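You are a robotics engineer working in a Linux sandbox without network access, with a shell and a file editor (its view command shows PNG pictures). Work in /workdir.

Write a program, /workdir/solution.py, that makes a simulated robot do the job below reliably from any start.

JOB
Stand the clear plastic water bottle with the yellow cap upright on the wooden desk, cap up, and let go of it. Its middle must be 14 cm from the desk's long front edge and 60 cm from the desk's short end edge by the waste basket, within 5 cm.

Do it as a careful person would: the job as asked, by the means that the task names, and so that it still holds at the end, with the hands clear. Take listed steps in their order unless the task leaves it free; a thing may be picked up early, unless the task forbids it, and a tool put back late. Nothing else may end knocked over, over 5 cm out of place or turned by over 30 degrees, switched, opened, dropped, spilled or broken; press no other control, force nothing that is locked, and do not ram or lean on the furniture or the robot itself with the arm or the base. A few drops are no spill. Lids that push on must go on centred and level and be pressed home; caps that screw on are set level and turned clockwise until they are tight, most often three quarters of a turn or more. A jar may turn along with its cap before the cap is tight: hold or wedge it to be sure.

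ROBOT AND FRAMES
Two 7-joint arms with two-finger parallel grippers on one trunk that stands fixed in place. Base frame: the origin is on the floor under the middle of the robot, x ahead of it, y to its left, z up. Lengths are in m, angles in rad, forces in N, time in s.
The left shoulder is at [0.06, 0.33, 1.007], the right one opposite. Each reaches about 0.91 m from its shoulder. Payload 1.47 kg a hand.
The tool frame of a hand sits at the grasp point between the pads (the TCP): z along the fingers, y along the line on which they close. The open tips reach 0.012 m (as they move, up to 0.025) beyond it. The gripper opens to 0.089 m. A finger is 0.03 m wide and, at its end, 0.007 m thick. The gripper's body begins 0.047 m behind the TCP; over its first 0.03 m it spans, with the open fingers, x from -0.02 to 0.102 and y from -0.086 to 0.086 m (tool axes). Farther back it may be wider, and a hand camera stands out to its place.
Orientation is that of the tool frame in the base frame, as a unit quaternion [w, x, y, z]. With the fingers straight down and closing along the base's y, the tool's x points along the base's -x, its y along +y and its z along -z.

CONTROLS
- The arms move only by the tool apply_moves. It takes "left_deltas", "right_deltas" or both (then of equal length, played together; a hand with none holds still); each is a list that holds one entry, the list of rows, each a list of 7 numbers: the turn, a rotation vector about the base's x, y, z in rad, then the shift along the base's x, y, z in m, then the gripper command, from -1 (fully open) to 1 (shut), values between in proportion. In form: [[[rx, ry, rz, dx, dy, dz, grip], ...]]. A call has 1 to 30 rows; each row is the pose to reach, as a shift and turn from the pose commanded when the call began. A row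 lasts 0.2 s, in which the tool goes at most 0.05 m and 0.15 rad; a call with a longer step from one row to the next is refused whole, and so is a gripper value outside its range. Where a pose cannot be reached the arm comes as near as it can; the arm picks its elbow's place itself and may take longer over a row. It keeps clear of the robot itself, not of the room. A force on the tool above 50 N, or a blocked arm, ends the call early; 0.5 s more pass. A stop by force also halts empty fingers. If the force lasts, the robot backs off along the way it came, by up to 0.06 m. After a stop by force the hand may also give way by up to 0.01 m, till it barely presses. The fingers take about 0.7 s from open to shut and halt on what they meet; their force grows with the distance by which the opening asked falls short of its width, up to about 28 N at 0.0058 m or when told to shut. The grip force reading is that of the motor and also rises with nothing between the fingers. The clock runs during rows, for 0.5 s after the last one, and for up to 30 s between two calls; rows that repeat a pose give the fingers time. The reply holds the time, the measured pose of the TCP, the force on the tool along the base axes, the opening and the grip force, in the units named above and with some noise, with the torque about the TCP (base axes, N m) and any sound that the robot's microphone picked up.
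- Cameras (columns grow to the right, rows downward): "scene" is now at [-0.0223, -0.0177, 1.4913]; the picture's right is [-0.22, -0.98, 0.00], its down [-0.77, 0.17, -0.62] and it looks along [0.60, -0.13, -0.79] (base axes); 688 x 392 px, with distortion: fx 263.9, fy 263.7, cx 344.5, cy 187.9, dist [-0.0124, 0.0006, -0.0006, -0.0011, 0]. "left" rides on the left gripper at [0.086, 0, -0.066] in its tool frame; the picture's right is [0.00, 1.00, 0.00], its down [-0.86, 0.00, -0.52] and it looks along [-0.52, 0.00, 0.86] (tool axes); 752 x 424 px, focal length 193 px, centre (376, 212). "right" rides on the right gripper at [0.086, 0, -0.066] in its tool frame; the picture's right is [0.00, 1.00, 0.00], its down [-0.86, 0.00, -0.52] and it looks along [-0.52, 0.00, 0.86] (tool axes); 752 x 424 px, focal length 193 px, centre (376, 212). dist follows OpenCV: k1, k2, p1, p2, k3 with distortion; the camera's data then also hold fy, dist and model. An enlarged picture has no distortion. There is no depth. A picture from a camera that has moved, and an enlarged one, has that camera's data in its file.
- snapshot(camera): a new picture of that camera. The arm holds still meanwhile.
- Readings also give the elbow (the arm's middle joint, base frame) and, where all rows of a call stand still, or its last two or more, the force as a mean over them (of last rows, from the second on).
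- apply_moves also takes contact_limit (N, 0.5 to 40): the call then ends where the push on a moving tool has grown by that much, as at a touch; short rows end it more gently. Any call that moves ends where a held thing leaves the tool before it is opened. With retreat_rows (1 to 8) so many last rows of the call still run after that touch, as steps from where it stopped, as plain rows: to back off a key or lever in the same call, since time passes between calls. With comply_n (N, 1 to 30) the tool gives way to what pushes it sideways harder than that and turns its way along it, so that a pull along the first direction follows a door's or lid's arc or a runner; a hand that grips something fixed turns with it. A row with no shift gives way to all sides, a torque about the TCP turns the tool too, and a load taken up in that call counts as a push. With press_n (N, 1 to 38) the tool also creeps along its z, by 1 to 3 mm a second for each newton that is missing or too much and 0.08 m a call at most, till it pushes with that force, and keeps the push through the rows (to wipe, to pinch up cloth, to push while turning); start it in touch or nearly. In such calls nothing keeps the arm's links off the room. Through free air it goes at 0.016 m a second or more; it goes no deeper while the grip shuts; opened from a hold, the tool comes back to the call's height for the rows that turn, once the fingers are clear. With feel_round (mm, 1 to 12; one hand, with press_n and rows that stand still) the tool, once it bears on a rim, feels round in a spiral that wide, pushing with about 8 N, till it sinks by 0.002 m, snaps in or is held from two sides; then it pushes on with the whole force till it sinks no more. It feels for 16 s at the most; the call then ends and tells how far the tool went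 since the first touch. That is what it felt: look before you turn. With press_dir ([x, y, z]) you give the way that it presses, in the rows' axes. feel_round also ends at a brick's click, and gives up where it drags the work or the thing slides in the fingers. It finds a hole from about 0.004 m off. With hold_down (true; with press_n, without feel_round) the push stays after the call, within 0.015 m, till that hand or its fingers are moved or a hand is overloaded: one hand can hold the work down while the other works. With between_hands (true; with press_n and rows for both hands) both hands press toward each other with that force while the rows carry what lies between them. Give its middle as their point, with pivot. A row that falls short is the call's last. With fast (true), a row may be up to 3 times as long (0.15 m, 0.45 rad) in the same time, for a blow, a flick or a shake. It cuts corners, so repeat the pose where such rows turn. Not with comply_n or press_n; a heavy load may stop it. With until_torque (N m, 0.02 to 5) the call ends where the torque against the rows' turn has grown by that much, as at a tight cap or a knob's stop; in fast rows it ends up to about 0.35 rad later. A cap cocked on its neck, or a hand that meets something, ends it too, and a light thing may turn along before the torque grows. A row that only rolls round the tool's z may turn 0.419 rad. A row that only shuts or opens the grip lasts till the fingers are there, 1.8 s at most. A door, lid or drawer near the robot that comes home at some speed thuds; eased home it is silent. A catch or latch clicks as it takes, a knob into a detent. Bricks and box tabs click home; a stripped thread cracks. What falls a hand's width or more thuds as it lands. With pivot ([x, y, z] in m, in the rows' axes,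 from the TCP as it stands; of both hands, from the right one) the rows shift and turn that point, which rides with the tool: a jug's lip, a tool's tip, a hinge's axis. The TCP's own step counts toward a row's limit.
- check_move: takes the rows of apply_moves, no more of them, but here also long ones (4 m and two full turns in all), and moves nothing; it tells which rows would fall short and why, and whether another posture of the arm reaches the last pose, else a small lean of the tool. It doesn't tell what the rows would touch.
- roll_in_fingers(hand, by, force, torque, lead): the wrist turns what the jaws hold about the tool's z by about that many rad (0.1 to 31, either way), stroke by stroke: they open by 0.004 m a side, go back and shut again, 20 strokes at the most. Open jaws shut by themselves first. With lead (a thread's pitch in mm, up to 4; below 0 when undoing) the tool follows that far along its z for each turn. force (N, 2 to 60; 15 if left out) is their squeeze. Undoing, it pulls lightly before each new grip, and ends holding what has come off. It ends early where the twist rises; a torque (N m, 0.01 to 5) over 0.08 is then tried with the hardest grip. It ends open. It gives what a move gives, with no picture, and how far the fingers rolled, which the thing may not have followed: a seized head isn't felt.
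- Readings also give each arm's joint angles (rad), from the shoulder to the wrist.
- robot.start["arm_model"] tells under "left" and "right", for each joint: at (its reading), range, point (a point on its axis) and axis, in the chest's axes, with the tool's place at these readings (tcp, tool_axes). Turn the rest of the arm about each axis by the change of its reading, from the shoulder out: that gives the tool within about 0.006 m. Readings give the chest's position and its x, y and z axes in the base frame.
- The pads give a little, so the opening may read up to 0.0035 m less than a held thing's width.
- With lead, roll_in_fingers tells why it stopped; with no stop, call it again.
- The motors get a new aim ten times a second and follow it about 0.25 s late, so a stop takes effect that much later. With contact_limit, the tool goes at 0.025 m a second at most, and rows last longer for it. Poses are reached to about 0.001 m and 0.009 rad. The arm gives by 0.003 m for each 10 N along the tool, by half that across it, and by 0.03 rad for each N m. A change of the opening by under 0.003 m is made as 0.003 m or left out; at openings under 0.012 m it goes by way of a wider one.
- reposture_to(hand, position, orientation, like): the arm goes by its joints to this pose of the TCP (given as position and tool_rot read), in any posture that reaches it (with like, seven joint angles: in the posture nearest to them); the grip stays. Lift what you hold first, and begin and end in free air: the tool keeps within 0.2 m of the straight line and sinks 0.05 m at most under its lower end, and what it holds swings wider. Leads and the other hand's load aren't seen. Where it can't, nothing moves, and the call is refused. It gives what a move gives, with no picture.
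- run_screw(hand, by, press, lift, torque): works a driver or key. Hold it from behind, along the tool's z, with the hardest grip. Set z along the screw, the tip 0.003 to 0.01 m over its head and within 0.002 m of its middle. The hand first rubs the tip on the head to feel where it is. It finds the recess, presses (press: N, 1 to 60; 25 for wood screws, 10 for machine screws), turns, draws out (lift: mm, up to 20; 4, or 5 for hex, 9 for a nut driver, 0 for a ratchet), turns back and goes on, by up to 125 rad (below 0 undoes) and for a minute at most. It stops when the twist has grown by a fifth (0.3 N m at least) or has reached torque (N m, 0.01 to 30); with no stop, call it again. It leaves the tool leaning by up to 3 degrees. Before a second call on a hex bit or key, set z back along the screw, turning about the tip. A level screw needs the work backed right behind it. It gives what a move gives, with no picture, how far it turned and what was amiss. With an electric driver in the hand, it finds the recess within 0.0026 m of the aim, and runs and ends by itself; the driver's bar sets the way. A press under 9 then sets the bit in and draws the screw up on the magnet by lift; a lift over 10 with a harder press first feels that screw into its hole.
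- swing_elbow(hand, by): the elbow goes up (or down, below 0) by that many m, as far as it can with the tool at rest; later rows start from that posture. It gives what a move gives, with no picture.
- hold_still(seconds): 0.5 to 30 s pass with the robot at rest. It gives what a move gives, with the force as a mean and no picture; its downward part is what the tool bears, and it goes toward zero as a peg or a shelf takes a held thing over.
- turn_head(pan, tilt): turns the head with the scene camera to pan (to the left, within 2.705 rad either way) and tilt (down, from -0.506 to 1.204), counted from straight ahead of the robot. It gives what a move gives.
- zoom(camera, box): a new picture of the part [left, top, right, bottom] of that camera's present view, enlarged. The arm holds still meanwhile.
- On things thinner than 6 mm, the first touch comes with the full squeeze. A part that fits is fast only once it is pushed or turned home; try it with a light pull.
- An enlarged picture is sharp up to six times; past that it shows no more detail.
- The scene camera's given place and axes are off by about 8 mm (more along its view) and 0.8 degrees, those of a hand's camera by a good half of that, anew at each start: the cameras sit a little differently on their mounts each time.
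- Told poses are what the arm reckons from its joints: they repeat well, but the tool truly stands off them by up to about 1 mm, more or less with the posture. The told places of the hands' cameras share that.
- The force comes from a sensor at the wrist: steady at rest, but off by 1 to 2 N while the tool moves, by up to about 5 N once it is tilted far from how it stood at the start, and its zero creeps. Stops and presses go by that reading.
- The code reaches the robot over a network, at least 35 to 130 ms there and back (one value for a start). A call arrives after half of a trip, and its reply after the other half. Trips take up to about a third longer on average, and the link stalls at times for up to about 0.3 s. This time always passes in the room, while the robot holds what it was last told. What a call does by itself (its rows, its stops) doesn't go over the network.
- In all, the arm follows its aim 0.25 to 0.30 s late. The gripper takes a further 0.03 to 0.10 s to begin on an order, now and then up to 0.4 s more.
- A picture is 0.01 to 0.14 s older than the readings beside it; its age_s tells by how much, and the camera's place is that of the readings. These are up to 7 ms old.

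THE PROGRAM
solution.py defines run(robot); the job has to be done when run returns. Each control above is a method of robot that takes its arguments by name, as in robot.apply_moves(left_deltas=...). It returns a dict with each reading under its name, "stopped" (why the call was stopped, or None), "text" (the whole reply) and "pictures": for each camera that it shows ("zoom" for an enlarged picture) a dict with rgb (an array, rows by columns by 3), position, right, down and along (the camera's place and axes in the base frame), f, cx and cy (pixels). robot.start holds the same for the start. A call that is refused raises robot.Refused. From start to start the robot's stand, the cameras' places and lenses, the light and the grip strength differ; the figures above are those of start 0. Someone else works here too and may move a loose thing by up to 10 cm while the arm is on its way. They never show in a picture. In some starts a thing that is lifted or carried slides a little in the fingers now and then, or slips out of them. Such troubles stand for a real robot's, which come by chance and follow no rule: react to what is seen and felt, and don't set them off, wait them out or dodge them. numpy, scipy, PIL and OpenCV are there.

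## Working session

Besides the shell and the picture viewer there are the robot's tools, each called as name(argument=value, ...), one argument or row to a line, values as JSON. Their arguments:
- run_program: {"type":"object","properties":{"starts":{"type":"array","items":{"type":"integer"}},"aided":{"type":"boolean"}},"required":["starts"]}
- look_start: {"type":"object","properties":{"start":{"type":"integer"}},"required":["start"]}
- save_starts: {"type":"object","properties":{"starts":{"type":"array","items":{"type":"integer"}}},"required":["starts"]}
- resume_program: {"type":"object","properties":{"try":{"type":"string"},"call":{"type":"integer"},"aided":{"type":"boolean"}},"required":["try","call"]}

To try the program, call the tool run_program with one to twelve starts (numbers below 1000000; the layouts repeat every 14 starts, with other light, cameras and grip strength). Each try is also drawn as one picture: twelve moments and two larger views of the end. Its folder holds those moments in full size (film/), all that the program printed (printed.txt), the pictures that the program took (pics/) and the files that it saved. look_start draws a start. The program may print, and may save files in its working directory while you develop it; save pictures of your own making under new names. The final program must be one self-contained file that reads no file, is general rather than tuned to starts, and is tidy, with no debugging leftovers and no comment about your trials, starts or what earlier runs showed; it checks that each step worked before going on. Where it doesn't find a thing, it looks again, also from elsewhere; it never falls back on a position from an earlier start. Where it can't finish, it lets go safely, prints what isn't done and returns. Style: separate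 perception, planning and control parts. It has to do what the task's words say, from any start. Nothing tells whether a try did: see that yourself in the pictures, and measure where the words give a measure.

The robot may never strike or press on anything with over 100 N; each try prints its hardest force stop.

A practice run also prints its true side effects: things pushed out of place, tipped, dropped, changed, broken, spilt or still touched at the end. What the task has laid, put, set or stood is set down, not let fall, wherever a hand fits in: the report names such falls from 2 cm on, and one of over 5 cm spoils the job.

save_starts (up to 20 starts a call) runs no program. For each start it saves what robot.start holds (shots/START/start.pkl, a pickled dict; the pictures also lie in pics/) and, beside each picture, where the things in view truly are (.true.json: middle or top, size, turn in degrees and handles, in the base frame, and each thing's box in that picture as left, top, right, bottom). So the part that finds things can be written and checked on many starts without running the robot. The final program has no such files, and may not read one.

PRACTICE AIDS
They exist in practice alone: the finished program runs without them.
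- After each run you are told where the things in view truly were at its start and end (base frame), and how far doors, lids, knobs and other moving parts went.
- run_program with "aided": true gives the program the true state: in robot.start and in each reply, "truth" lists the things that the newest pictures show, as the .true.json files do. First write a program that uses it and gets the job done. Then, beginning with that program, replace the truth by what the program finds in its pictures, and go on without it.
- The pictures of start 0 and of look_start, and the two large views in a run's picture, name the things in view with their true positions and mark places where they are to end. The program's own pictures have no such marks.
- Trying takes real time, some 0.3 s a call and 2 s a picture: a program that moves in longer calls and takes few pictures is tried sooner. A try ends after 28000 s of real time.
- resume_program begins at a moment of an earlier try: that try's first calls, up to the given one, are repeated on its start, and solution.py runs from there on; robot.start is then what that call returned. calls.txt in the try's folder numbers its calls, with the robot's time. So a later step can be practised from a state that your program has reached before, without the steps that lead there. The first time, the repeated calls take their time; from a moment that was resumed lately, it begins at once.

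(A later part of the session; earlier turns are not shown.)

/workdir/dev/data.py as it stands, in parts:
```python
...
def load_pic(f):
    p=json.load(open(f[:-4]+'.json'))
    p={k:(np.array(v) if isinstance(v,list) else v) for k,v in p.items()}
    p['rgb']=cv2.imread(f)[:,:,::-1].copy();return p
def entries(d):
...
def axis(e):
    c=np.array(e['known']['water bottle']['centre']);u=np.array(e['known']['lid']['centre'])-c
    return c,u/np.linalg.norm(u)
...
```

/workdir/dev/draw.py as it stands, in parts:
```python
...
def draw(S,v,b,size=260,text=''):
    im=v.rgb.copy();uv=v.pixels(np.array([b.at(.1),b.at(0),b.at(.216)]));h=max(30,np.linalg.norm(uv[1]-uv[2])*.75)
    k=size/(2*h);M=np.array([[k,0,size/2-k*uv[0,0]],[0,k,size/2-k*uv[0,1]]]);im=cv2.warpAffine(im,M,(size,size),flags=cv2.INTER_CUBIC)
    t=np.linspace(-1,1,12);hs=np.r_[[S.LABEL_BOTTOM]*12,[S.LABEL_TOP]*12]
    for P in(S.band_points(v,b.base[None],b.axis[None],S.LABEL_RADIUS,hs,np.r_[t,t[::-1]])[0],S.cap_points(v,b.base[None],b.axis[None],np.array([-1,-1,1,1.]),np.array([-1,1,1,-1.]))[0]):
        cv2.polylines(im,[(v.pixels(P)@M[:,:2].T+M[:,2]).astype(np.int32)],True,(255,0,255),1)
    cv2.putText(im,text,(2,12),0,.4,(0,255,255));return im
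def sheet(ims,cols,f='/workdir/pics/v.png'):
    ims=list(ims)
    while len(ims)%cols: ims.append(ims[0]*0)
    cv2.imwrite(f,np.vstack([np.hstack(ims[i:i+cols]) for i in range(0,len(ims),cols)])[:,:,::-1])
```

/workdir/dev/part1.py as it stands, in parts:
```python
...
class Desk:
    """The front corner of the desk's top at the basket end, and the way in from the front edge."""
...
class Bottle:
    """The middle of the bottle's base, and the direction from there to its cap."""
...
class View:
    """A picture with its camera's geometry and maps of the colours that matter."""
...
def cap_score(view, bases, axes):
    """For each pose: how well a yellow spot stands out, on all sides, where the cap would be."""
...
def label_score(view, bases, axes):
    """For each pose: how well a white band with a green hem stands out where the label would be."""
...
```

```bash
cd /workdir; ls; ls dev; wc -l dev/*.py solution.py; cat dev/part1.py
```

```text
dev
pics
runs
shots
solution.py
start0
an.py
data.py
draw.py
geo.py
kin.py
mont.py
p0.py
part1.py
t1.py
t2.py
t3.py
trk.py
   22 dev/an.py
   21 dev/data.py
   12 dev/draw.py
   21 dev/geo.py
   39 dev/kin.py
    9 dev/mont.py
   24 dev/p0.py
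  418 dev/part1.py
   11 dev/t1.py
   18 dev/t2.py
   13 dev/t3.py
   33 dev/trk.py
   75 solution.py
  716 total
"""Stand the water bottle upright on the desk, 14 cm from its front edge and 60 cm from its end.

A hand camera measures the desk's edges and finds the bottle by its yellow cap and its label.
The hand takes the bottle round the label, turns it upright, carries it low to the goal and sets it
down by touch. The label's print is followed all the while, so that a slide in the fingers is made
up for; a bottle that is lost, or that does not end standing on the goal, is sought and taken anew.
"""
from dataclasses import dataclass, replace
from itertools import islice, product

import cv2
import numpy as np
from scipy.ndimage import maximum_filter, uniform_filter1d
from scipy.spatial.transform import Rotation

# The goal, from the desk's front edge and from its end by the waste basket (the left end).
GOAL_FROM_FRONT = 0.14
GOAL_FROM_END = 0.60
GOAL_MARGIN = 0.04

# The bottle; heights count from its base.
BOTTLE_RADIUS = 0.032
BOTTLE_HEIGHT = 0.216
LABEL_RADIUS = 0.031
LABEL_BOTTOM, LABEL_TOP = 0.063, 0.114
CAP_RADIUS = 0.016
CAP_MIDDLE, CAP_LENGTH = 0.207, 0.018

UP = np.array([0.0, 0.0, 1.0])


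def unit(vector):
    return vector / np.linalg.norm(vector, axis=-1, keepdims=True)


def level(angle):
    """The level direction(s) at this heading."""
    return np.stack([np.cos(angle), np.sin(angle), np.zeros_like(angle)], axis=-1)


def heading(vector):
    return float(np.arctan2(vector[1], vector[0]))


def turn(rotation_vector):
    return cv2.Rodrigues(np.asarray(rotation_vector, float))[0]


def turn_between(start, end):
    """The rotation vector, in base axes, that takes one orientation to another."""
    return Rotation.from_matrix(end @ start.T).as_rotvec()


def ramp(value, zero, one):
    return np.clip((value - zero) / (one - zero), 0.0, 1.0)


@dataclass(frozen=True)
class Pose:
    """The TCP's place, and the tool's axes as columns."""
    place: np.ndarray
    axes: np.ndarray

    def shifted(self, shift):
        return Pose(self.place + shift, self.axes)

    def backed(self, distance):
        return self.shifted(-distance * self.axes[:, 2])


@dataclass(frozen=True)
class Desk:
    """The front corner of the desk's top at the basket end, and the way in from the front edge."""
    corner: np.ndarray
    inward: np.ndarray

    @property
    def height(self):
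        return self.corner[2]

    @property
    def along(self):
        return np.cross(self.inward, UP)

    def point(self, from_end, from_front, above=0.0):
        return (self.corner + np.multiply.outer(from_end, self.along)
                + np.multiply.outer(from_front, self.inward) + above * UP)

    def measure(self, point):
        """How far points lie from the end, from the front edge and above the top."""
        offset = point - self.corner
        return offset @ self.along, offset @ self.inward, offset @ UP


@dataclass(frozen=True)
class Bottle:
    """The middle of the bottle's base, and the direction from there to its cap."""
    base: np.ndarray
    axis: np.ndarray

    def at(self, height):
        return self.base + height * self.axis

    @property
    def middle(self):
        return self.at(BOTTLE_HEIGHT / 2)

    @property
    def tilt(self):
        return float(np.arccos(np.clip(self.axis[2], -1.0, 1.0)))

    @property
    def stands(self):
        return self.tilt < np.radians(30)

    def distance_to(self, other):
        return max(np.linalg.norm(self.at(h) - other.at(h)) for h in (LABEL_BOTTOM, CAP_MIDDLE))


@dataclass(frozen=True)
class Grip:
    """How the bottle sits between the pads. The hand's camera is on the side of its base."""
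    lean: float    # of the hand toward the cap, from square to the bottle
    height: float  # of the TCP along the bottle
    offset: float  # of the TCP from the bottle's axis, toward the hand

    def directions(self):
        """The bottle's axis, and the direction square to it toward the hand, in tool axes."""
        cos, sin = np.cos(self.lean), np.sin(self.lean)
        return np.array([-cos, 0.0, -sin]), np.array([sin, 0.0, -cos])

    def bottle(self, pose):
        axis, outward = (pose.axes @ direction for direction in self.directions())
        return Bottle(pose.place - self.offset * outward - self.height * axis, axis)

    def pose(self, bottle, outward):
        """The tool's pose with this grip on the bottle, the hand being on its `outward` side."""
        local_axis, local_outward = self.directions()
        local = np.column_stack([local_axis, local_outward, np.cross(local_axis, local_outward)])
        world = np.column_stack([bottle.axis, outward, np.cross(bottle.axis, outward)])
        return Pose(bottle.at(self.height) + self.offset * outward, world @ local.T)


# --------------------------------------------------------------------------------------------------
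# Perception
# --------------------------------------------------------------------------------------------------

class View:
    """A picture with its camera's geometry and maps of the colours that matter."""

    def __init__(self, picture):
        self.place = np.asarray(picture["position"], float)
        self.axes = np.column_stack([picture[name] for name in ("right", "down", "along")])
        self.focal = np.array([picture["f"], picture.get("fy", picture["f"])])
        self.centre = np.array([picture["cx"], picture["cy"]]) - 0.5
        self.rgb = np.ascontiguousarray(picture["rgb"], dtype=np.uint8)
        if picture.get("dist") is not None:
            matrix = np.diag([*self.focal, 1.0])
            matrix[:2, 2] = self.centre
            self.rgb = cv2.undistort(self.rgb, matrix, np.asarray(picture["dist"], float))
        self._map_colours()

    def _map_colours(self):
        """Colours are judged against the wood in the same picture, which takes out the light's cast."""
        smooth = cv2.GaussianBlur(self.rgb.astype(np.float32), (0, 0), 0.8) + 6
        red, green, blue = cv2.split(smooth)
        greenness, blueness = np.log(green / red), np.log(blue / green)
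        wood = (greenness > -0.8) & (greenness < -0.2) & (blueness < -0.5) & (red > 50) & (red < 255)
        reference = np.array([200.0, 122.0, 46.0])
        if wood.mean() > 0.01:
            reference = np.median(smooth[wood & (red >= 0.9 * np.median(red[wood]))], axis=0)
        red0, green0, blue0 = map(float, reference)
        greenness -= np.log(green0 / red0)
        blueness -= np.log(blue0 / green0)
        past_orange = (green - blue) - (green0 - blue0) / (red0 - blue0) * (red - blue)

        self.wood = ramp(greenness, 0.32, 0.22) * ramp(blueness, 0.55, 0.4)
        self.yellow = (ramp(past_orange / (red + 30), 0.02, 0.15) * ramp(greenness, 0.65, 0.52)
                       * ramp(blueness, 0.7, 0.5) * ramp(green / red0, 0.2, 0.4))
        self.green = (ramp(greenness, 0.52, 0.7) * ramp(np.log(green / blue), 0.1, 0.25)
                      * ramp(green / red0, 0.15, 0.3))
        white = ramp(blueness, 0.25, 0.5) * ramp(smooth.min(axis=2) / red0, 0.3, 0.75)
        self.label = np.maximum(white, self.green)
        self.glare = ramp(red / red0, 1.0, 1.1) * ramp(blue / red, 0.8, 0.7)

    def pixels(self, points):
        local = (points - self.place) @ self.axes
        pixels = local[..., :2] / np.maximum(local[..., 2:], 1e-3) * self.focal + self.centre
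        return np.clip(pixels, -1e4, 1e4).astype(np.float32)

    def rays(self, pixels):
        flat = (pixels - self.centre) / self.focal
        return np.concatenate([flat, np.ones_like(flat[..., :1])], axis=-1) @ self.axes.T

    def shows(self, points):
        pixels = self.pixels(points)
        return np.all((pixels >= 0) & (pixels <= np.array(self.rgb.shape[1::-1]) - 1), axis=-1)

    def sample(self, image, points):
        """The image's values where a two-dimensional array of points appears in it."""
        return cv2.remap(image.astype(np.float32, copy=False), self.pixels(points), None,
                         cv2.INTER_LINEAR, borderMode=cv2.BORDER_REPLICATE)


def wood_outline(view):
    """Short stretches of the outline of the wood, as rays through their ends, wood on their left."""
    mask = cv2.morphologyEx((view.wood > 0.5).astype(np.uint8), cv2.MORPH_OPEN, np.ones((3, 3)))
    contours, _ = cv2.findContours(mask, cv2.RETR_EXTERNAL, cv2.CHAIN_APPROX_NONE)
    size = np.array(mask.shape[::-1])
    stretches = [np.zeros((0, 2, 2))]
    for contour in contours:
        if cv2.contourArea(contour) > 0.004 * mask.size:
            points = uniform_filter1d(contour[:, 0].astype(float), 7, axis=0, mode="wrap")[::3]
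            stretches.append(np.stack([points, np.roll(points, -1, axis=0)], axis=1))
    stretches = np.concatenate(stretches)
    rays = unit(view.rays(stretches[np.all((stretches > 3) & (stretches < size - 4), axis=(1, 2))]))
    return rays[np.all(rays[..., 2] < -0.4, axis=1)]


def edge_support(middles, steps, normal, offsets):
    """For each offset along `normal`: the stretches of outline there with wood on the normal's side."""
    straight = steps @ np.cross(normal, UP) > 0.93 * np.linalg.norm(steps, axis=1)
    votes, _ = np.histogram(middles[straight] @ normal, offsets)
    return np.convolve(votes, [0.3, 0.7, 1.0, 0.7, 0.3], mode="same")


def measure_desk(views, heights):
    """The desk's front edge and left end, at that one of `heights` where the views agree best."""
    outlines = [wood_outline(view) for view in views]
    rays = np.concatenate(outlines)
    origins = np.concatenate([np.tile(view.place, (len(outline), 2, 1))
                              for view, outline in zip(views, outlines)])
    offsets = np.arange(-1.5, 1.5, 0.002)
    bins = offsets[:-1] + 0.001
    inwards = level(np.radians(np.arange(-30, 30.1, 0.5)))
    best_support, best_desk = 0.0, None
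    for height in heights:
        ends = origins + rays * (height - origins[..., 2:]) / rays[..., 2:]
        middles, steps = ends.mean(axis=1), ends[:, 1] - ends[:, 0]
        fronts = np.array([edge_support(middles, steps, inward, offsets) for inward in inwards])
        if fronts.max() < 25:
            continue
        row, column = np.unravel_index(fronts.argmax(), fronts.shape)
        inward, front = inwards[row], bins[column]
        along = np.cross(inward, UP)
        # The end edge lies about where the front edge stops.
        on_front = (np.abs(middles @ inward - front) < 0.006) & (steps @ along > 0)
        on_top = middles @ inward > front
        end = edge_support(middles[on_top], steps[on_top], along, offsets)
        end[np.abs(bins - (middles[on_front] @ along).min() + 0.03) > 0.1] = 0.0
        if end.max() >= 8 and fronts.max() + end.max() > best_support:
            best_support = fronts.max() + end.max()
            best_desk = Desk(front * inward + bins[end.argmax()] * along + height * UP, inward)
    return best_desk


def is_bare(view, desk, spot, radius):
    """Whether the view shows nothing but wood within `radius` of a spot on the desk."""
    from_end, from_front, _ = desk.measure(spot)
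    along, inward = np.meshgrid(*[np.linspace(-radius, radius, 21)] * 2)
    points = desk.point(from_end + along, from_front + inward)
    disc = np.hypot(along, inward) <= radius
    wood = view.sample(np.maximum(view.wood, view.glare), points) * view.shows(points)
    return wood[disc].mean() > 0.93


def band_points(view, bases, axes, radius, heights, spans):
    """Points on the camera's side of a band round each bottle; spans past +-1 lie beside it."""
    toward = view.place - bases
    toward -= np.sum(toward * axes, axis=1, keepdims=True) * axes
    distance = np.maximum(np.linalg.norm(toward, axis=1, keepdims=True), 1.1 * radius)
    toward = toward / distance
    angle = spans * np.arcsin(radius / distance)
    inside = np.maximum(radius ** 2 - (distance * np.sin(angle)) ** 2, 0.0)
    reach = distance * np.cos(angle) - np.sqrt(inside)
    return (bases[:, None] + heights[:, None] * axes[:, None]
            + (distance - reach * np.cos(angle))[..., None] * toward[:, None]
            + (reach * np.sin(angle))[..., None] * np.cross(axes, toward)[:, None])


def cap_points(view, bases, axes, rows, spans):
    """Points over each cap: its rim from below, rim and top from above. Past +-1 they lie beside it."""
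    middles = bases + CAP_MIDDLE * axes
    sight = unit(middles - view.place)
    across = unit(np.cross(axes, sight) + 1e-9)
    cos = np.sum(sight * axes, axis=1, keepdims=True)
    half_length = CAP_LENGTH / 2 * np.sqrt(np.maximum(1 - cos ** 2, 0.0)) + CAP_RADIUS * np.abs(cos)
    whole = (middles[:, None] + (rows * half_length)[..., None] * np.cross(sight, across)[:, None]
             + (CAP_RADIUS * spans)[:, None] * across[:, None])
    rim = band_points(view, bases, axes, CAP_RADIUS, CAP_MIDDLE + rows * CAP_LENGTH / 2, spans)
    return np.where(cos[..., None] > 0, rim, whole)


def cap_score(view, bases, axes):
    """For each pose: how well a yellow spot stands out, on all sides, where the cap would be."""
    rows, spans = (grid.ravel() for grid in np.meshgrid(*[np.arange(-7.5, 8) / 4.5] * 2))
    on_cap = np.abs(rows) ** 4 + np.abs(spans) ** 4 < 0.9
    points = cap_points(view, bases, axes, rows, spans)
    yellow = view.sample(view.yellow, points)
    sides = np.array([yellow[:, (out > 1.1) & (np.abs(other) < 1)].mean(axis=1) for out, other
                      in ((rows, spans), (-rows, spans), (spans, rows), (-spans, rows))])
    contrast = yellow[:, on_cap].mean(axis=1) - (sides.mean(axis=0) + sides.max(axis=0)) / 2
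    return np.maximum(contrast, 0.0) * view.shows(points[:, on_cap]).mean(axis=1)


def label_score(view, bases, axes):
    """For each pose: how well a white band with a green hem stands out where the label would be."""
    rows, spans = (grid.ravel() for grid in np.meshgrid(*[np.arange(-11.5, 12) / 8] * 2))
    on_label = np.maximum(np.abs(rows), np.abs(spans)) < 1
    heights = (LABEL_BOTTOM + LABEL_TOP) / 2 + rows * (LABEL_TOP - LABEL_BOTTOM) / 2
    points = band_points(view, bases, axes, LABEL_RADIUS, heights, spans)
    label = view.sample(view.label, points)
    contrast = label[:, on_label].mean(axis=1) - label[:, ~on_label].mean(axis=1)
    hem = view.sample(view.green, points[:, on_label & (rows < -0.5)]).mean(axis=1)
    return (np.maximum(contrast, 0.0) * (0.3 + 0.7 * ramp(hem, 0.01, 0.07))
            * view.shows(points[:, on_label]).mean(axis=1))


def bottle_score(view, bases, axes):
    return np.cbrt(cap_score(view, bases, axes) * label_score(view, bases, axes) ** 2)


def yellow_spots(view, desk, above, count=6):
    """The places, at this height over the desk, of the most cap-like yellow spots in the view."""
    from_end, from_front = np.meshgrid(np.arange(-0.05, 1.3, 0.003), np.arange(-0.1, 0.6, 0.003))
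    points = desk.point(from_end, from_front, above)
    yellow = view.sample(view.yellow, points) * view.shows(points)
    contrast = cv2.blur(yellow, (7, 7)) - cv2.blur(yellow, (21, 21))
    peaks = (contrast == maximum_filter(contrast, 11)) & (contrast > 0.1)
    return points[peaks][np.argsort(-contrast[peaks])[:count]]


def refine_bottle(view, guess, score=bottle_score, turn_spread=0.08):
    """The best score near a guess and its pose, shifted and turned about the vertical."""
    pivot = (LABEL_TOP + CAP_MIDDLE) / 2
    sight = np.append(guess.at(pivot) - view.place, 0.0)
    mean = np.zeros(4)
    spread = np.diag([0.007, 0.007, 0.007, turn_spread]) ** 2 + 0.06 ** 2 * np.outer(sight, sight)
    random = np.random.default_rng(0)

    def poses(changes):
        axes = Rotation.from_rotvec(changes[:, 3:] * UP).apply(guess.axis)
        return guess.at(pivot) + changes[:, :3] - pivot * axes, axes

    for _ in range(10):
        changes = random.multivariate_normal(mean, spread, 150)
        scores = score(view, *poses(changes)) - 0.03 * (changes[:, 2] / 0.02) ** 2
        best = changes[np.argsort(-scores)[:20]]
        mean, spread = best.mean(axis=0), 0.7 * np.cov(best.T) + 0.3 * spread
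    bases, axes = poses(mean[None])
    return float(score(view, bases, axes)[0]), Bottle(bases[0], axes[0])


def find_bottle(view, desk, expected=None):
    """The score and the pose of the likeliest bottle, lying or standing on the desk."""
    guesses = []
    directions = level(np.radians(np.arange(0.0, 360.0, 5.0)))
    for above, axes in ((BOTTLE_RADIUS, directions), (CAP_MIDDLE, UP[None])):
        for cap in yellow_spots(view, desk, above):
            bases = cap - CAP_MIDDLE * axes
            scores = bottle_score(view, bases, axes)
            guesses.append((scores.max(), Bottle(bases[scores.argmax()], axes[scores.argmax()])))
    guesses = [guess for _, guess in sorted(guesses, key=lambda pair: -pair[0])[:3]]
    if expected is not None:
        guesses.append(expected)
    return max((refine_bottle(view, guess) for guess in guesses),
               key=lambda pair: pair[0], default=(0.0, None))


class LabelTracker:
    """Follows the label's print in the holding hand's camera, to tell how the bottle has slid."""

    STEP = 0.0008
    ROWS_BELOW, ROWS_ABOVE, COLUMNS_BESIDE = 55, 25, 18

    def __init__(self, view, pose, grip):
        self.first = grip
        self.heights = np.arange(LABEL_BOTTOM, LABEL_TOP, self.STEP) - grip.height
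        self.arcs = np.arange(-0.025, 0.025, self.STEP)
        rolled_out = self._roll_out(view, self._shading(view), pose, grip.lean, grip.offset)
        self.print = rolled_out[self.ROWS_BELOW:-self.ROWS_ABOVE,
                                self.COLUMNS_BESIDE:-self.COLUMNS_BESIDE].copy()

    @staticmethod
    def _shading(view):
        return np.log(view.rgb[..., 0].astype(np.float32) + 8)

    def _roll_out(self, view, shading, pose, lean, offset):
        """The bottle's wall about the label, flat and freed of the lighting, for one way of sitting."""
        heights = self.heights[0] + self.STEP * np.arange(-self.ROWS_BELOW,
                                                          len(self.heights) + self.ROWS_ABOVE)
        angles = (self.arcs[0] + self.STEP * np.arange(-self.COLUMNS_BESIDE, len(self.arcs)
                                                       + self.COLUMNS_BESIDE)) / LABEL_RADIUS
        axis, outward = (pose.axes @ way for way in Grip(lean, 0.0, offset).directions())
        ring = np.outer(np.cos(angles), outward) + np.outer(np.sin(angles), pose.axes[:, 1])
        points = pose.place - offset * outward + heights[:, None, None] * axis + LABEL_RADIUS * ring
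        flat = view.sample(shading, points)
        detail = cv2.GaussianBlur(flat, (0, 0), 0.9) - cv2.GaussianBlur(flat, (0, 0), 3.0)
        return detail / np.sqrt(cv2.GaussianBlur(detail ** 2, (0, 0), 5.0) + 0.02 ** 2)

    def locate(self, view, pose):
        """How well the print matches (0 to 1), and the grip at which it matches best."""
        shading = self._shading(view)

        def match(lean, offset):
            flat = self._roll_out(view, shading, pose, lean, offset)
            _, fit, _, (_, row) = cv2.minMaxLoc(cv2.matchTemplate(flat, self.print, cv2.TM_CCOEFF_NORMED))
            return fit, Grip(lean, self.first.height - (row - self.ROWS_BELOW) * self.STEP, offset)

        def best_about(grip, leans, offsets):
            return max((match(grip.lean + lean, grip.offset + offset)
                        for lean, offset in product(leans, offsets)), key=lambda pair: pair[0])

        fit, grip = best_about(self.first, np.radians(np.arange(-45, 46, 5)), np.arange(-9, 28, 3) / 1000)
        for scale in (0.5, 0.25, 0.125):
            steps = scale * np.arange(-2, 3)
            fit, grip = best_about(grip, np.radians(5) * steps, 0.003 * steps)
        return fit, grip
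```

```bash
cd /workdir; cat solution.py; for f in kin.py data.py t1.py t2.py draw.py trk.py; do echo "#### $f"; cat dev/$f; done
```

```text
import numpy as np, pickle
from scipy.spatial.transform import Rotation as Rot
def frame(x,z):
    x=np.array(x,float);z=np.array(z,float);z/=np.linalg.norm(z);x-=z*(x@z);x/=np.linalg.norm(x)
    return np.c_[x,np.cross(z,x),z]
Z=np.array([0,0,1.])
class C:
    def __init__(s,robot):
        s.r=robot;s.st=robot.start;s.grip={'left':-1,'right':-1};s.truth={};s.log=[];s.tag='';s.note('start',s.st)
    def note(s,name,rep):
        if 'left_position' in rep: s.st=rep
        now={th['name']:th for th in rep.get('truth') or []};s.truth.update(now)
        s.log.append(dict(name=name,tag=s.tag,rep={k:v for k,v in rep.items() if k not in('pictures','arm_model')},pics=list(rep.get('pictures',{})),pose={h:s.pose(h) for h in s.grip}))
        return rep
    def call(s,name,**kw): return s.note(name,getattr(s.r,name)(**kw))
    def pose(s,h):
        w,x,y,z=s.st[h+'_tool_rot'];return np.array(s.st[h+'_position']),Rot.from_quat([x,y,z,w]).as_matrix()
    def rows(s,h,p,R,v=.03,w=.1):
        p0,R0=s.pose(h);rv=Rot.from_matrix(R@R0.T).as_rotvec();d=p-p0
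        n=int(max(1,np.ceil(max(np.linalg.norm(d)/v,np.linalg.norm(rv)/w))))
        return [[*(rv*k/n),*(d*k/n),s.grip[h]] for k in range(1,n+1)]
    def move(s,h,p,R,v=.03,w=.1,n=30,**kw):
        for _ in range(12):
            rows=s.rows(h,p,R,v,w)
            rep=s.call('apply_moves',**{h+'_deltas':[rows[:n]]},**kw)
            if len(rows)<=n or rep['stopped']: break
        return rep
    def repost(s,h,p,R,like):
        x,y,z,w=Rot.from_matrix(R).as_quat()
        s.call('reposture_to',hand=h,position=list(map(float,p)),orientation=[w,x,y,z],like=like)
    def setgrip(s,h,g):
        s.grip[h]=g;s.call('apply_moves',**{h+'_deltas':[[[0]*6+[g]]*3]})
    def snap(s,c): return s.call('snapshot',camera=c)
    def bottle(s):
        ctr=np.array(s.truth['water bottle']['centre']);y=np.radians(s.truth['water bottle']['yaw'])
        u=np.array(s.truth['lid']['centre'])-ctr;return ctr,u/np.linalg.norm(u)
def run(robot):
    c=C(robot)
    try: job(c)
    finally: pickle.dump(c.log,open('log.pkl','wb'))
def job(c):
    top=np.array(c.truth['side desk front']['top']);goal=top+[0,-.02,0];al=np.radians(22)
    D=frame([-1,0,0],-Z)
    c.tag='survey'
    c.move('right',np.array([.36,-.45,1.05]),D)
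    c.repost('left',[.38,.42,1.08],D,[0,-.3,0,2.1,0,1.4,-3.0]) if 0 else None
    S=frame([0,-1,0],-Z)
    c.repost('left',[.36,.36,1.08],S,[0,-.3,0,2.1,0,1.4,-1.6])
    c.call('turn_head',pan=0.,tilt=.85);c.snap('scene');c.snap('left')
    R=frame([0,-1,0],[0,-.25,-1])
    c.move('left',top*[1,1,0]+[-.06,.44,1.05],R);c.snap('left')
    c.move('left',top*[1,1,0]+[-.06,.2,1.05],R);c.snap('left')
    def gp():
        ctr,u=c.bottle();u[2]=0;u/=np.linalg.norm(u)
        return ctr-u*.008+Z*.004,frame(-u,-Z*np.cos(al)-u*np.sin(al))
    for hgt in(.15,.07):
        c.tag='hover%g'%hgt
        g,R=gp();c.move('left',g+Z*hgt,R);c.snap('left')
    g2,_=gp()
    if np.linalg.norm(g2-g)>.005: g,R=gp();c.move('left',g+Z*.07,R);c.snap('left')
    c.tag='down';c.move('left',g,R,v=.015);c.snap('left')
    c.tag='grip';c.setgrip('left',1);c.snap('left')
    c.tag='lift';c.move('left',g+Z*.04,R,v=.01);c.snap('left')
    c.move('left',g+Z*.12,R,v=.02);c.snap('left')
    hd=np.radians(-55);h=np.array([np.cos(hd),np.sin(hd),0])
    R2=frame(-Z,h*np.cos(al)-Z*np.sin(al));p2=goal+Z*.15
    c.tag='carry';c.move('left',p2,R2,n=10);c.call('hold_still',seconds=.5);c.snap('left');c.snap('scene')
    c.tag='observe'
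    o=np.array([-.78,-.62,0])
    c.move('right',goal+o*.26+Z*.24,frame(o,-Z*.9-o*.45));c.snap('right')
    if c.st['left_width']<.04:
        c.tag='lost';c.setgrip('left',-1);c.move('left',top*[1,1,0]+[-.06,.1,1.05],frame([0,-1,0],[0,-.25,-1]));c.snap('left');c.snap('scene');c.snap('right');return
    c.tag='set';c.move('left',goal+Z*.06,R2,v=.004,contact_limit=4);c.call('hold_still',seconds=.5);c.snap('left');c.snap('right')
    c.tag='open';c.setgrip('left',-1)
    c.tag='back';p,_=c.pose('left');c.move('left',p-R2[:,2]*.12,R2,v=.02);c.snap('left');c.snap('scene');c.snap('right')
#### kin.py
import numpy as np, pickle
from scipy.spatial.transform import Rotation as Rot
from scipy.optimize import least_squares
class Arm:
    def __init__(s,start,side):
        m=start['arm_model'][side]
        s.at=np.array(m['at']);s.rng=np.array(m['range']);s.pt=np.array(m['point']);s.ax=np.array(m['axis']);s.ax/=np.linalg.norm(s.ax,axis=1)[:,None]
        s.tcp=np.array(m['tcp']);s.R=Rot.from_matrix(np.array(m['tool_axes']).T).as_matrix()
        s.c=np.array(start['chest position']);s.C=np.array(start['chest axes']).T
    def fk(s,q):
        R=np.eye(3);t=np.zeros(3);pts=[];axs=[]
        for i in range(7):
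            pts.append(R@s.pt[i]+t);axs.append(R@s.ax[i])
            Ri=Rot.from_rotvec(s.ax[i]*(q[i]-s.at[i])).as_matrix()
            t=t+R@(s.pt[i]-Ri@s.pt[i]);R=R@Ri
        return s.c+s.C@(R@s.tcp+t), s.C@R@s.R, s.c+np.array(pts)@s.C.T, np.array(axs)@s.C.T
    def ik(s,p,R,q0):
        def f(q):
            a,b,_,_=s.fk(q)
            return np.r_[(a-p)*10,Rot.from_matrix(b@R.T).as_rotvec()*3,(q-q0)*0.003]
        r=least_squares(f,np.clip(q0,s.rng[:,0]+.01,s.rng[:,1]-.01),bounds=(s.rng[:,0],s.rng[:,1]))
        return r.x,np.linalg.norm(r.fun[:6])
def frame(x,z):
    x=np.array(x,float);z=np.array(z,float);z/=np.linalg.norm(z);x-=z*(x@z);x/=np.linalg.norm(x)
    return np.c_[x,np.cross(z,x),z]
if __name__=='__main__':
    np.set_printoptions(precision=3,suppress=True)
    d=pickle.load(open('../shots/0/start.pkl','rb'))
    for side in('left','right'):
        A=Arm(d,side)
        print(side,A.fk(np.zeros(7))[:3])
        for p in([.631,.1,.782],[.681,.1,.782],[.681,.15,.782],[.74,.1,.782],[.68,.0,.782],[.68,.25,.782],[.68,.1,.95]):
            for lean in (0,20):
                z=[np.sin(np.radians(lean)),0,-np.cos(np.radians(lean))]
                q0=np.array([.4,.3,0,1.5,0,1.2,2.0 if side=='left' else -1])
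                q,e=A.ik(np.array(p),frame([0,1,0],z),q0);print(p,lean,q,round(e,3))
        for h in(-60,-40,-20,0,20,40):
            z=[np.cos(np.radians(h)),np.sin(np.radians(h)),0]
            q,e=A.ik(np.array([.69,-.15,.85]),frame([0,0,1],z),np.array([.6,.2,0,1.9,0,-.3,0]));print('place',h,q,round(e,3),A.fk(q)[2][[3,5]].ravel())
#### data.py
import pickle,glob,json,os,numpy as np,cv2
def load_pic(f):
    p=json.load(open(f[:-4]+'.json'))
    p={k:(np.array(v) if isinstance(v,list) else v) for k,v in p.items()}
    p['rgb']=cv2.imread(f)[:,:,::-1].copy();return p
def entries(d):
    L=pickle.load(open(d+'/log.pkl','rb'));files=sorted(glob.glob(d+'/pics/*.png'));out=[];known={}
    byc={}
    for f in files: byc.setdefault(os.path.basename(f)[4:-4],[]).append(f)
    for e in L:
        T={t['name']:t for t in e['rep'].get('truth') or []};known.update(T)
        for c in e['pics']:
            if not byc.get(c): continue
            out.append(dict(file=byc[c].pop(0),cam=c,tag=e['tag'],pose=e['pose'],truth=T,known=dict(known),rep=e['rep']))
    return out
def axis(e):
    c=np.array(e['known']['water bottle']['centre']);u=np.array(e['known']['lid']['centre'])-c
    return c,u/np.linalg.norm(u)
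if __name__=='__main__':
    import sys
    for i,e in enumerate(entries(sys.argv[1])): print(i,e['file'],e['tag'])
#### t1.py
from data import *
from part1 import *
import time,sys
np.set_printoptions(precision=1,suppress=True,linewidth=200)
for s in range(1,13):
    E=entries(f'../runs/003_start{s}');top=np.array(E[0]['known']['side desk front']['top']);corner=top+[-.14,.58,0]
    out=[]
    for es in (E[:3],[e for e in E if e['tag']=='survey' and e['cam']=='left'][1:]):
        t=time.time();d=measure_desk([View(load_pic(e['file'])) for e in es],[.75] if len(es)==3 else np.arange(.65,.85,.004))
        out.append(None if d is None else ((d.corner-corner)*1e3,round(float(np.degrees(heading(d.inward))),1),round(time.time()-t,1)))
    print(s,out)
#### t2.py
from data import *
from part1 import *
import time,sys,collections
np.set_printoptions(precision=0,suppress=True,linewidth=200)
res=collections.defaultdict(list)
for s in range(1,13):
    E=entries(f'../runs/003_start{s}');top=np.array(E[0]['known']['side desk front']['top']);corner=top+[-.14,.58,0]
    desk=Desk(corner+[0,0,.01*(-1)**s],np.array([1.,0,0]));cnt=collections.Counter()
    for e in E:
        if e['tag'] in('grip','lift','carry','set','observe'): continue
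        key=(e['tag'],e['cam'],cnt[e['tag'],e['cam']]);cnt[e['tag'],e['cam']]+=1
        if 'lid' not in e['known']: e['known']['lid']=dict(centre=np.array(e['known']['water bottle']['centre'])+[0,.103,0])
        c,u=axis(e);T=Bottle(c-.1065*u,u)
        v=View(load_pic(e['file']));t=time.time();sc,b=find_bottle(v,desk,T if e['tag']=='back' and e['cam']=='left' else None) if e['tag']!='down' else refine_bottle(v,T,label_score,0.);b=b if sc>.4 else None
        if b is None: res[key].append('%d:-(%.2f)'%(s,sc))
        else: res[key].append('%d:%.2f%s%d'%(s,sc,str(np.round((b.at(.1)-T.at(.1))*1e3).astype(int).tolist()).replace(' ',''),np.degrees(np.arccos(min(1,b.axis@u)))))
print(time.time()-t)
for k,v in res.items(): print(k,' '.join(v))
#### draw.py
import numpy as np,cv2
def draw(S,v,b,size=260,text=''):
    im=v.rgb.copy();uv=v.pixels(np.array([b.at(.1),b.at(0),b.at(.216)]));h=max(30,np.linalg.norm(uv[1]-uv[2])*.75)
    k=size/(2*h);M=np.array([[k,0,size/2-k*uv[0,0]],[0,k,size/2-k*uv[0,1]]]);im=cv2.warpAffine(im,M,(size,size),flags=cv2.INTER_CUBIC)
    t=np.linspace(-1,1,12);hs=np.r_[[S.LABEL_BOTTOM]*12,[S.LABEL_TOP]*12]
    for P in(S.band_points(v,b.base[None],b.axis[None],S.LABEL_RADIUS,hs,np.r_[t,t[::-1]])[0],S.cap_points(v,b.base[None],b.axis[None],np.array([-1,-1,1,1.]),np.array([-1,1,1,-1.]))[0]):
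        cv2.polylines(im,[(v.pixels(P)@M[:,:2].T+M[:,2]).astype(np.int32)],True,(255,0,255),1)
    cv2.putText(im,text,(2,12),0,.4,(0,255,255));return im
def sheet(ims,cols,f='/workdir/pics/v.png'):
    ims=list(ims)
    while len(ims)%cols: ims.append(ims[0]*0)
    cv2.imwrite(f,np.vstack([np.hstack(ims[i:i+cols]) for i in range(0,len(ims),cols)])[:,:,::-1])
#### trk.py
from data import *
import time
np.set_printoptions(precision=3,suppress=True,linewidth=200)
def proj(p,P):
    d=P-p['position'];z=d@p['along'];return np.stack([p['cx']-.5+p['f']*(d@p['right'])/z,p['cy']-.5+p['f']*(d@p['down'])/z],-1).astype(np.float32)
R0=.031;STEP=.0008
def unwrap(img,p,pose,al,d,s,ph):
    pt,R=pose
    u=R@np.array([-np.cos(al),0,-np.sin(al)]);n=R@np.array([np.sin(al),0,-np.cos(al)]);y=R[:,1]
    P=pt-n*d+s[:,None,None]*u+R0*(np.cos(ph)[None,:,None]*n+np.sin(ph)[None,:,None]*y)
    uv=proj(p,P);t=cv2.remap(img,uv[...,0],uv[...,1],cv2.INTER_LINEAR,borderMode=cv2.BORDER_REPLICATE)
    t=cv2.GaussianBlur(t,(0,0),.8)-cv2.GaussianBlur(t,(0,0),3.)
    return t/np.sqrt(cv2.GaussianBlur(t*t,(0,0),5)+.02**2)
def logim(p): return np.log(p['rgb'][...,0].astype(np.float32)+8)
def truthrel(e):
    c,u=axis(e);pt,R=e['pose']['left'];u=R.T@u;c=R.T@(c-pt);al=np.arctan2(-u[2],-u[0])
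    n=np.array([np.sin(al),0,-np.cos(al)]);return al,-c@n,.1065-c@u
for s in range(1,13):
    if s==11: continue
    E=[e for e in entries(f'../runs/003_start{s}') if e['cam']=='left' and e['tag'] in('grip','lift','carry','set')]
    e=E[0];p=load_pic(e['file']);al0,d0,sg0=truthrel(e)
    ss=np.arange(.064,.114,STEP)-sg0;ph=np.arange(-.8,.8,STEP/R0)
    T=unwrap(logim(p),p,e['pose']['left'],al0,d0,np.arange(ss[0]-10*STEP,ss[-1]+10.5*STEP,STEP),ph)[10:-10]
    S=np.arange(-45,len(ss)+25)*STEP+ss[0];PH=np.arange(-14,len(ph)+14)*STEP/R0+ph[0]
    for e in E[2:]:
        p=load_pic(e['file']);img=logim(p);t0=time.time()
        def ev(al,d):
            m=cv2.matchTemplate(unwrap(img,p,e['pose']['left'],al,d,S,PH),T,cv2.TM_CCOEFF_NORMED);_,v,_,loc=cv2.minMaxLoc(m);return v,al,d,sg0-(loc[1]-45)*STEP,(loc[0]-14)*STEP/R0
        best=max(ev(al,d) for al in al0+np.radians(np.arange(-35,36,5)) for d in d0+np.arange(-.009,.025,.003))
        for k in(.5,.25,.125):
            b=best;best=max(ev(b[1]+i*np.radians(5)*k,b[2]+j*.003*k) for i in range(-2,3) for j in range(-2,3))
        al,d,sg=truthrel(e)
        print(s,e['tag'],'ncc %.2f al %.1f/%.1f d %.1f/%.1f s %.1f/%.1f spin %.0f t %.1f'%(best[0],np.degrees(best[1]),np.degrees(al),best[2]*1e3,d*1e3,best[3]*1e3,sg*1e3,np.degrees(best[4]),time.time()-t0))
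```

```bash
cd /workdir/dev; nproc; time python t2.py; cat > t4.py <<'E'
from data import *
import part1 as S
from part1 import *
from draw import *
ims=[]
for s in (1,2,5,8):
    E=entries(f'../runs/003_start{s}');top=np.array(E[0]['known']['side desk front']['top']);corner=top+[-.14,.58,0]
    desk=Desk(corner,np.array([1.,0,0]))
    for e in E:
        if e['tag'] in ('hover0.15','hover0.07','down','back') and e['cam']=='left':
            c,u=axis(e);T=Bottle(c-.1065*u,u);v=View(load_pic(e['file']))
            ims.append(draw(S,v,T,text='%s %s c%.2f l%.2f'%(s,e['tag'],cap_score(v,T.base[None],T.axis[None])[0],label_score(v,T.base[None],T.axis[None])[0]),size=320))
sheet(ims,4)
E
python t4.py
```

```text
2
0.7165079116821289
('', 'scene', 0) 1:0.76[-9,-11,-3]1 2:0.51[-44,-19,4]2 3:0.70[7,-1,-8]1 4:0.72[6,9,9]0 5:0.70[9,12,3]2 6:0.77[-10,-7,5]0 7:0.73[9,-1,4]2 8:0.48[-14,4,19]7 9:0.72[16,8,0]1 10:0.75[6,1,21]2 11:0.69[6,-15,-5]0 12:0.73[2,2,1]2
('', 'right', 0) 1:-(0.36) 2:-(0.34) 3:-(0.28) 4:-(0.26) 5:-(0.23) 6:-(0.16) 7:-(0.27) 8:0.42[105,142,13]102 9:-(0.27) 10:-(0.25) 11:-(0.36) 12:-(0.26)
('', 'left', 0) 1:0.78[5,1,2]1 2:0.67[-7,0,9]0 3:0.80[0,0,11]0 4:0.84[-5,0,4]2 5:-(0.23) 6:0.89[-3,-6,-1]0 7:0.77[1,7,-3]0 8:0.73[-4,1,6]0 9:0.75[-2,1,1]0 10:0.61[1,-5,10]1 11:0.56[19,-15,-12]0 12:0.51[-1,3,-11]0
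('survey', 'scene', 0) 1:0.75[-11,-11,-2]1 2:0.70[-39,-19,-4]0 3:0.75[9,-3,-6]1 4:0.73[0,8,13]1 5:0.72[10,12,6]2 6:0.78[-12,-6,8]0 7:0.74[8,0,4]2 8:0.74[-12,-1,11]2 9:0.74[19,7,-2]1 10:0.74[12,1,17]2 11:0.72[0,-15,-3]1 12:0.73[-5,1,3]1
('survey', 'left', 0) 1:-(0.26) 2:-(0.23) 3:-(0.24) 4:-(0.24) 5:-(0.27) 6:-(0.26) 7:-(0.27) 8:-(0.24) 9:-(0.25) 10:-(0.25) 11:-(0.26) 12:-(0.24)
('survey', 'left', 1) 1:0.82[0,3,-4]0 2:0.69[-6,-3,8]0 3:0.87[1,0,7]0 4:0.86[2,-7,5]0 5:0.87[1,-5,7]0 6:0.87[3,-4,-1]0 7:0.87[-10,-2,-4]0 8:0.80[-1,-5,4]0 9:0.84[-3,-3,-3]0 10:0.75[4,3,5]0 11:0.82[1,0,-9]0 12:0.86[-1,0,-8]0
('survey', 'left', 2) 1:0.79[-2,2,0]0 2:0.66[-6,-10,14]0 3:0.81[0,1,7]0 4:0.84[-1,-8,4]0 5:0.81[-1,-4,7]0 6:0.81[2,-6,-2]0 7:0.79[-9,-2,-4]0 8:0.80[-2,-6,5]0 9:0.78[-3,-4,-4]0 10:0.72[3,-2,8]0 11:0.77[0,-2,-8]0 12:0.80[-2,-6,-3]1
('hover0.15', 'left', 0) 1:-(0.27) 2:-(0.15) 3:-(0.27) 4:-(0.25) 5:-(0.28) 6:-(0.20) 7:-(0.24) 8:-(0.14) 9:-(0.27) 10:-(0.25) 11:-(0.27) 12:-(0.25)
('hover0.07', 'left', 0) 1:-(0.20) 2:-(0.27) 3:-(0.30) 4:-(0.29) 5:-(0.18) 6:-(0.11) 7:-(0.12) 8:-(0.07) 9:-(0.19) 10:-(0.26) 11:-(0.24) 12:-(0.18)
('down', 'left', 0) 1:0.77[-1,-7,-4]0 2:0.77[-3,-8,6]0 3:0.78[0,-5,8]0 4:0.74[-2,-7,-1]0 5:0.79[2,-9,9]0 6:0.79[1,-8,-5]0 7:0.80[-8,-7,-6]0 8:0.76[-2,-6,-1]0 9:0.78[-1,-8,-4]0 10:0.78[4,-5,4]0 11:0.78[0,-8,-12]0 12:0.80[2,-7,-9]0
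('back', 'left', 0) 1:0.60[-3,-3,1]0 2:0.65[-3,1,1]0 3:0.56[-5,5,3]0 4:-(0.27) 5:0.54[-9,6,-1]0 6:0.59[-4,-8,-2]0 7:0.58[7,-2,-1]0 8:0.58[-3,1,-4]0 9:0.59[0,-5,-1]0 10:0.62[-5,-2,6]0 12:0.61[1,-13,0]0
('back', 'scene', 0) 1:0.71[-17,-13,0]0 2:0.69[-39,-5,-7]0 3:0.58[11,-5,-12]0 4:0.71[0,9,10]0 5:0.70[10,3,1]0 6:0.74[-18,-3,6]0 7:0.68[6,-10,6]0 8:0.72[-14,2,13]0 9:0.69[22,4,-9]0 10:0.72[10,-3,16]0 12:0.70[-9,7,6]0
('back', 'right', 0) 1:0.73[10,6,-4]0 2:0.72[0,-1,4]0 3:0.75[4,5,-4]0 4:0.75[6,1,-4]1 5:0.75[-1,5,-5]0 6:0.74[-7,-2,4]0 7:-(0.11) 8:-(0.30) 9:0.73[-2,7,2]0 10:-(0.29) 12:0.73[7,6,-2]0
('lost', 'left', 0) 11:-(0.10)
('lost', 'scene', 0) 11:0.66[-1,-15,-2]1
('lost', 'right', 0) 11:-(0.31)
real	1m34.179s
user	1m34.134s
sys	0m0.348s
```

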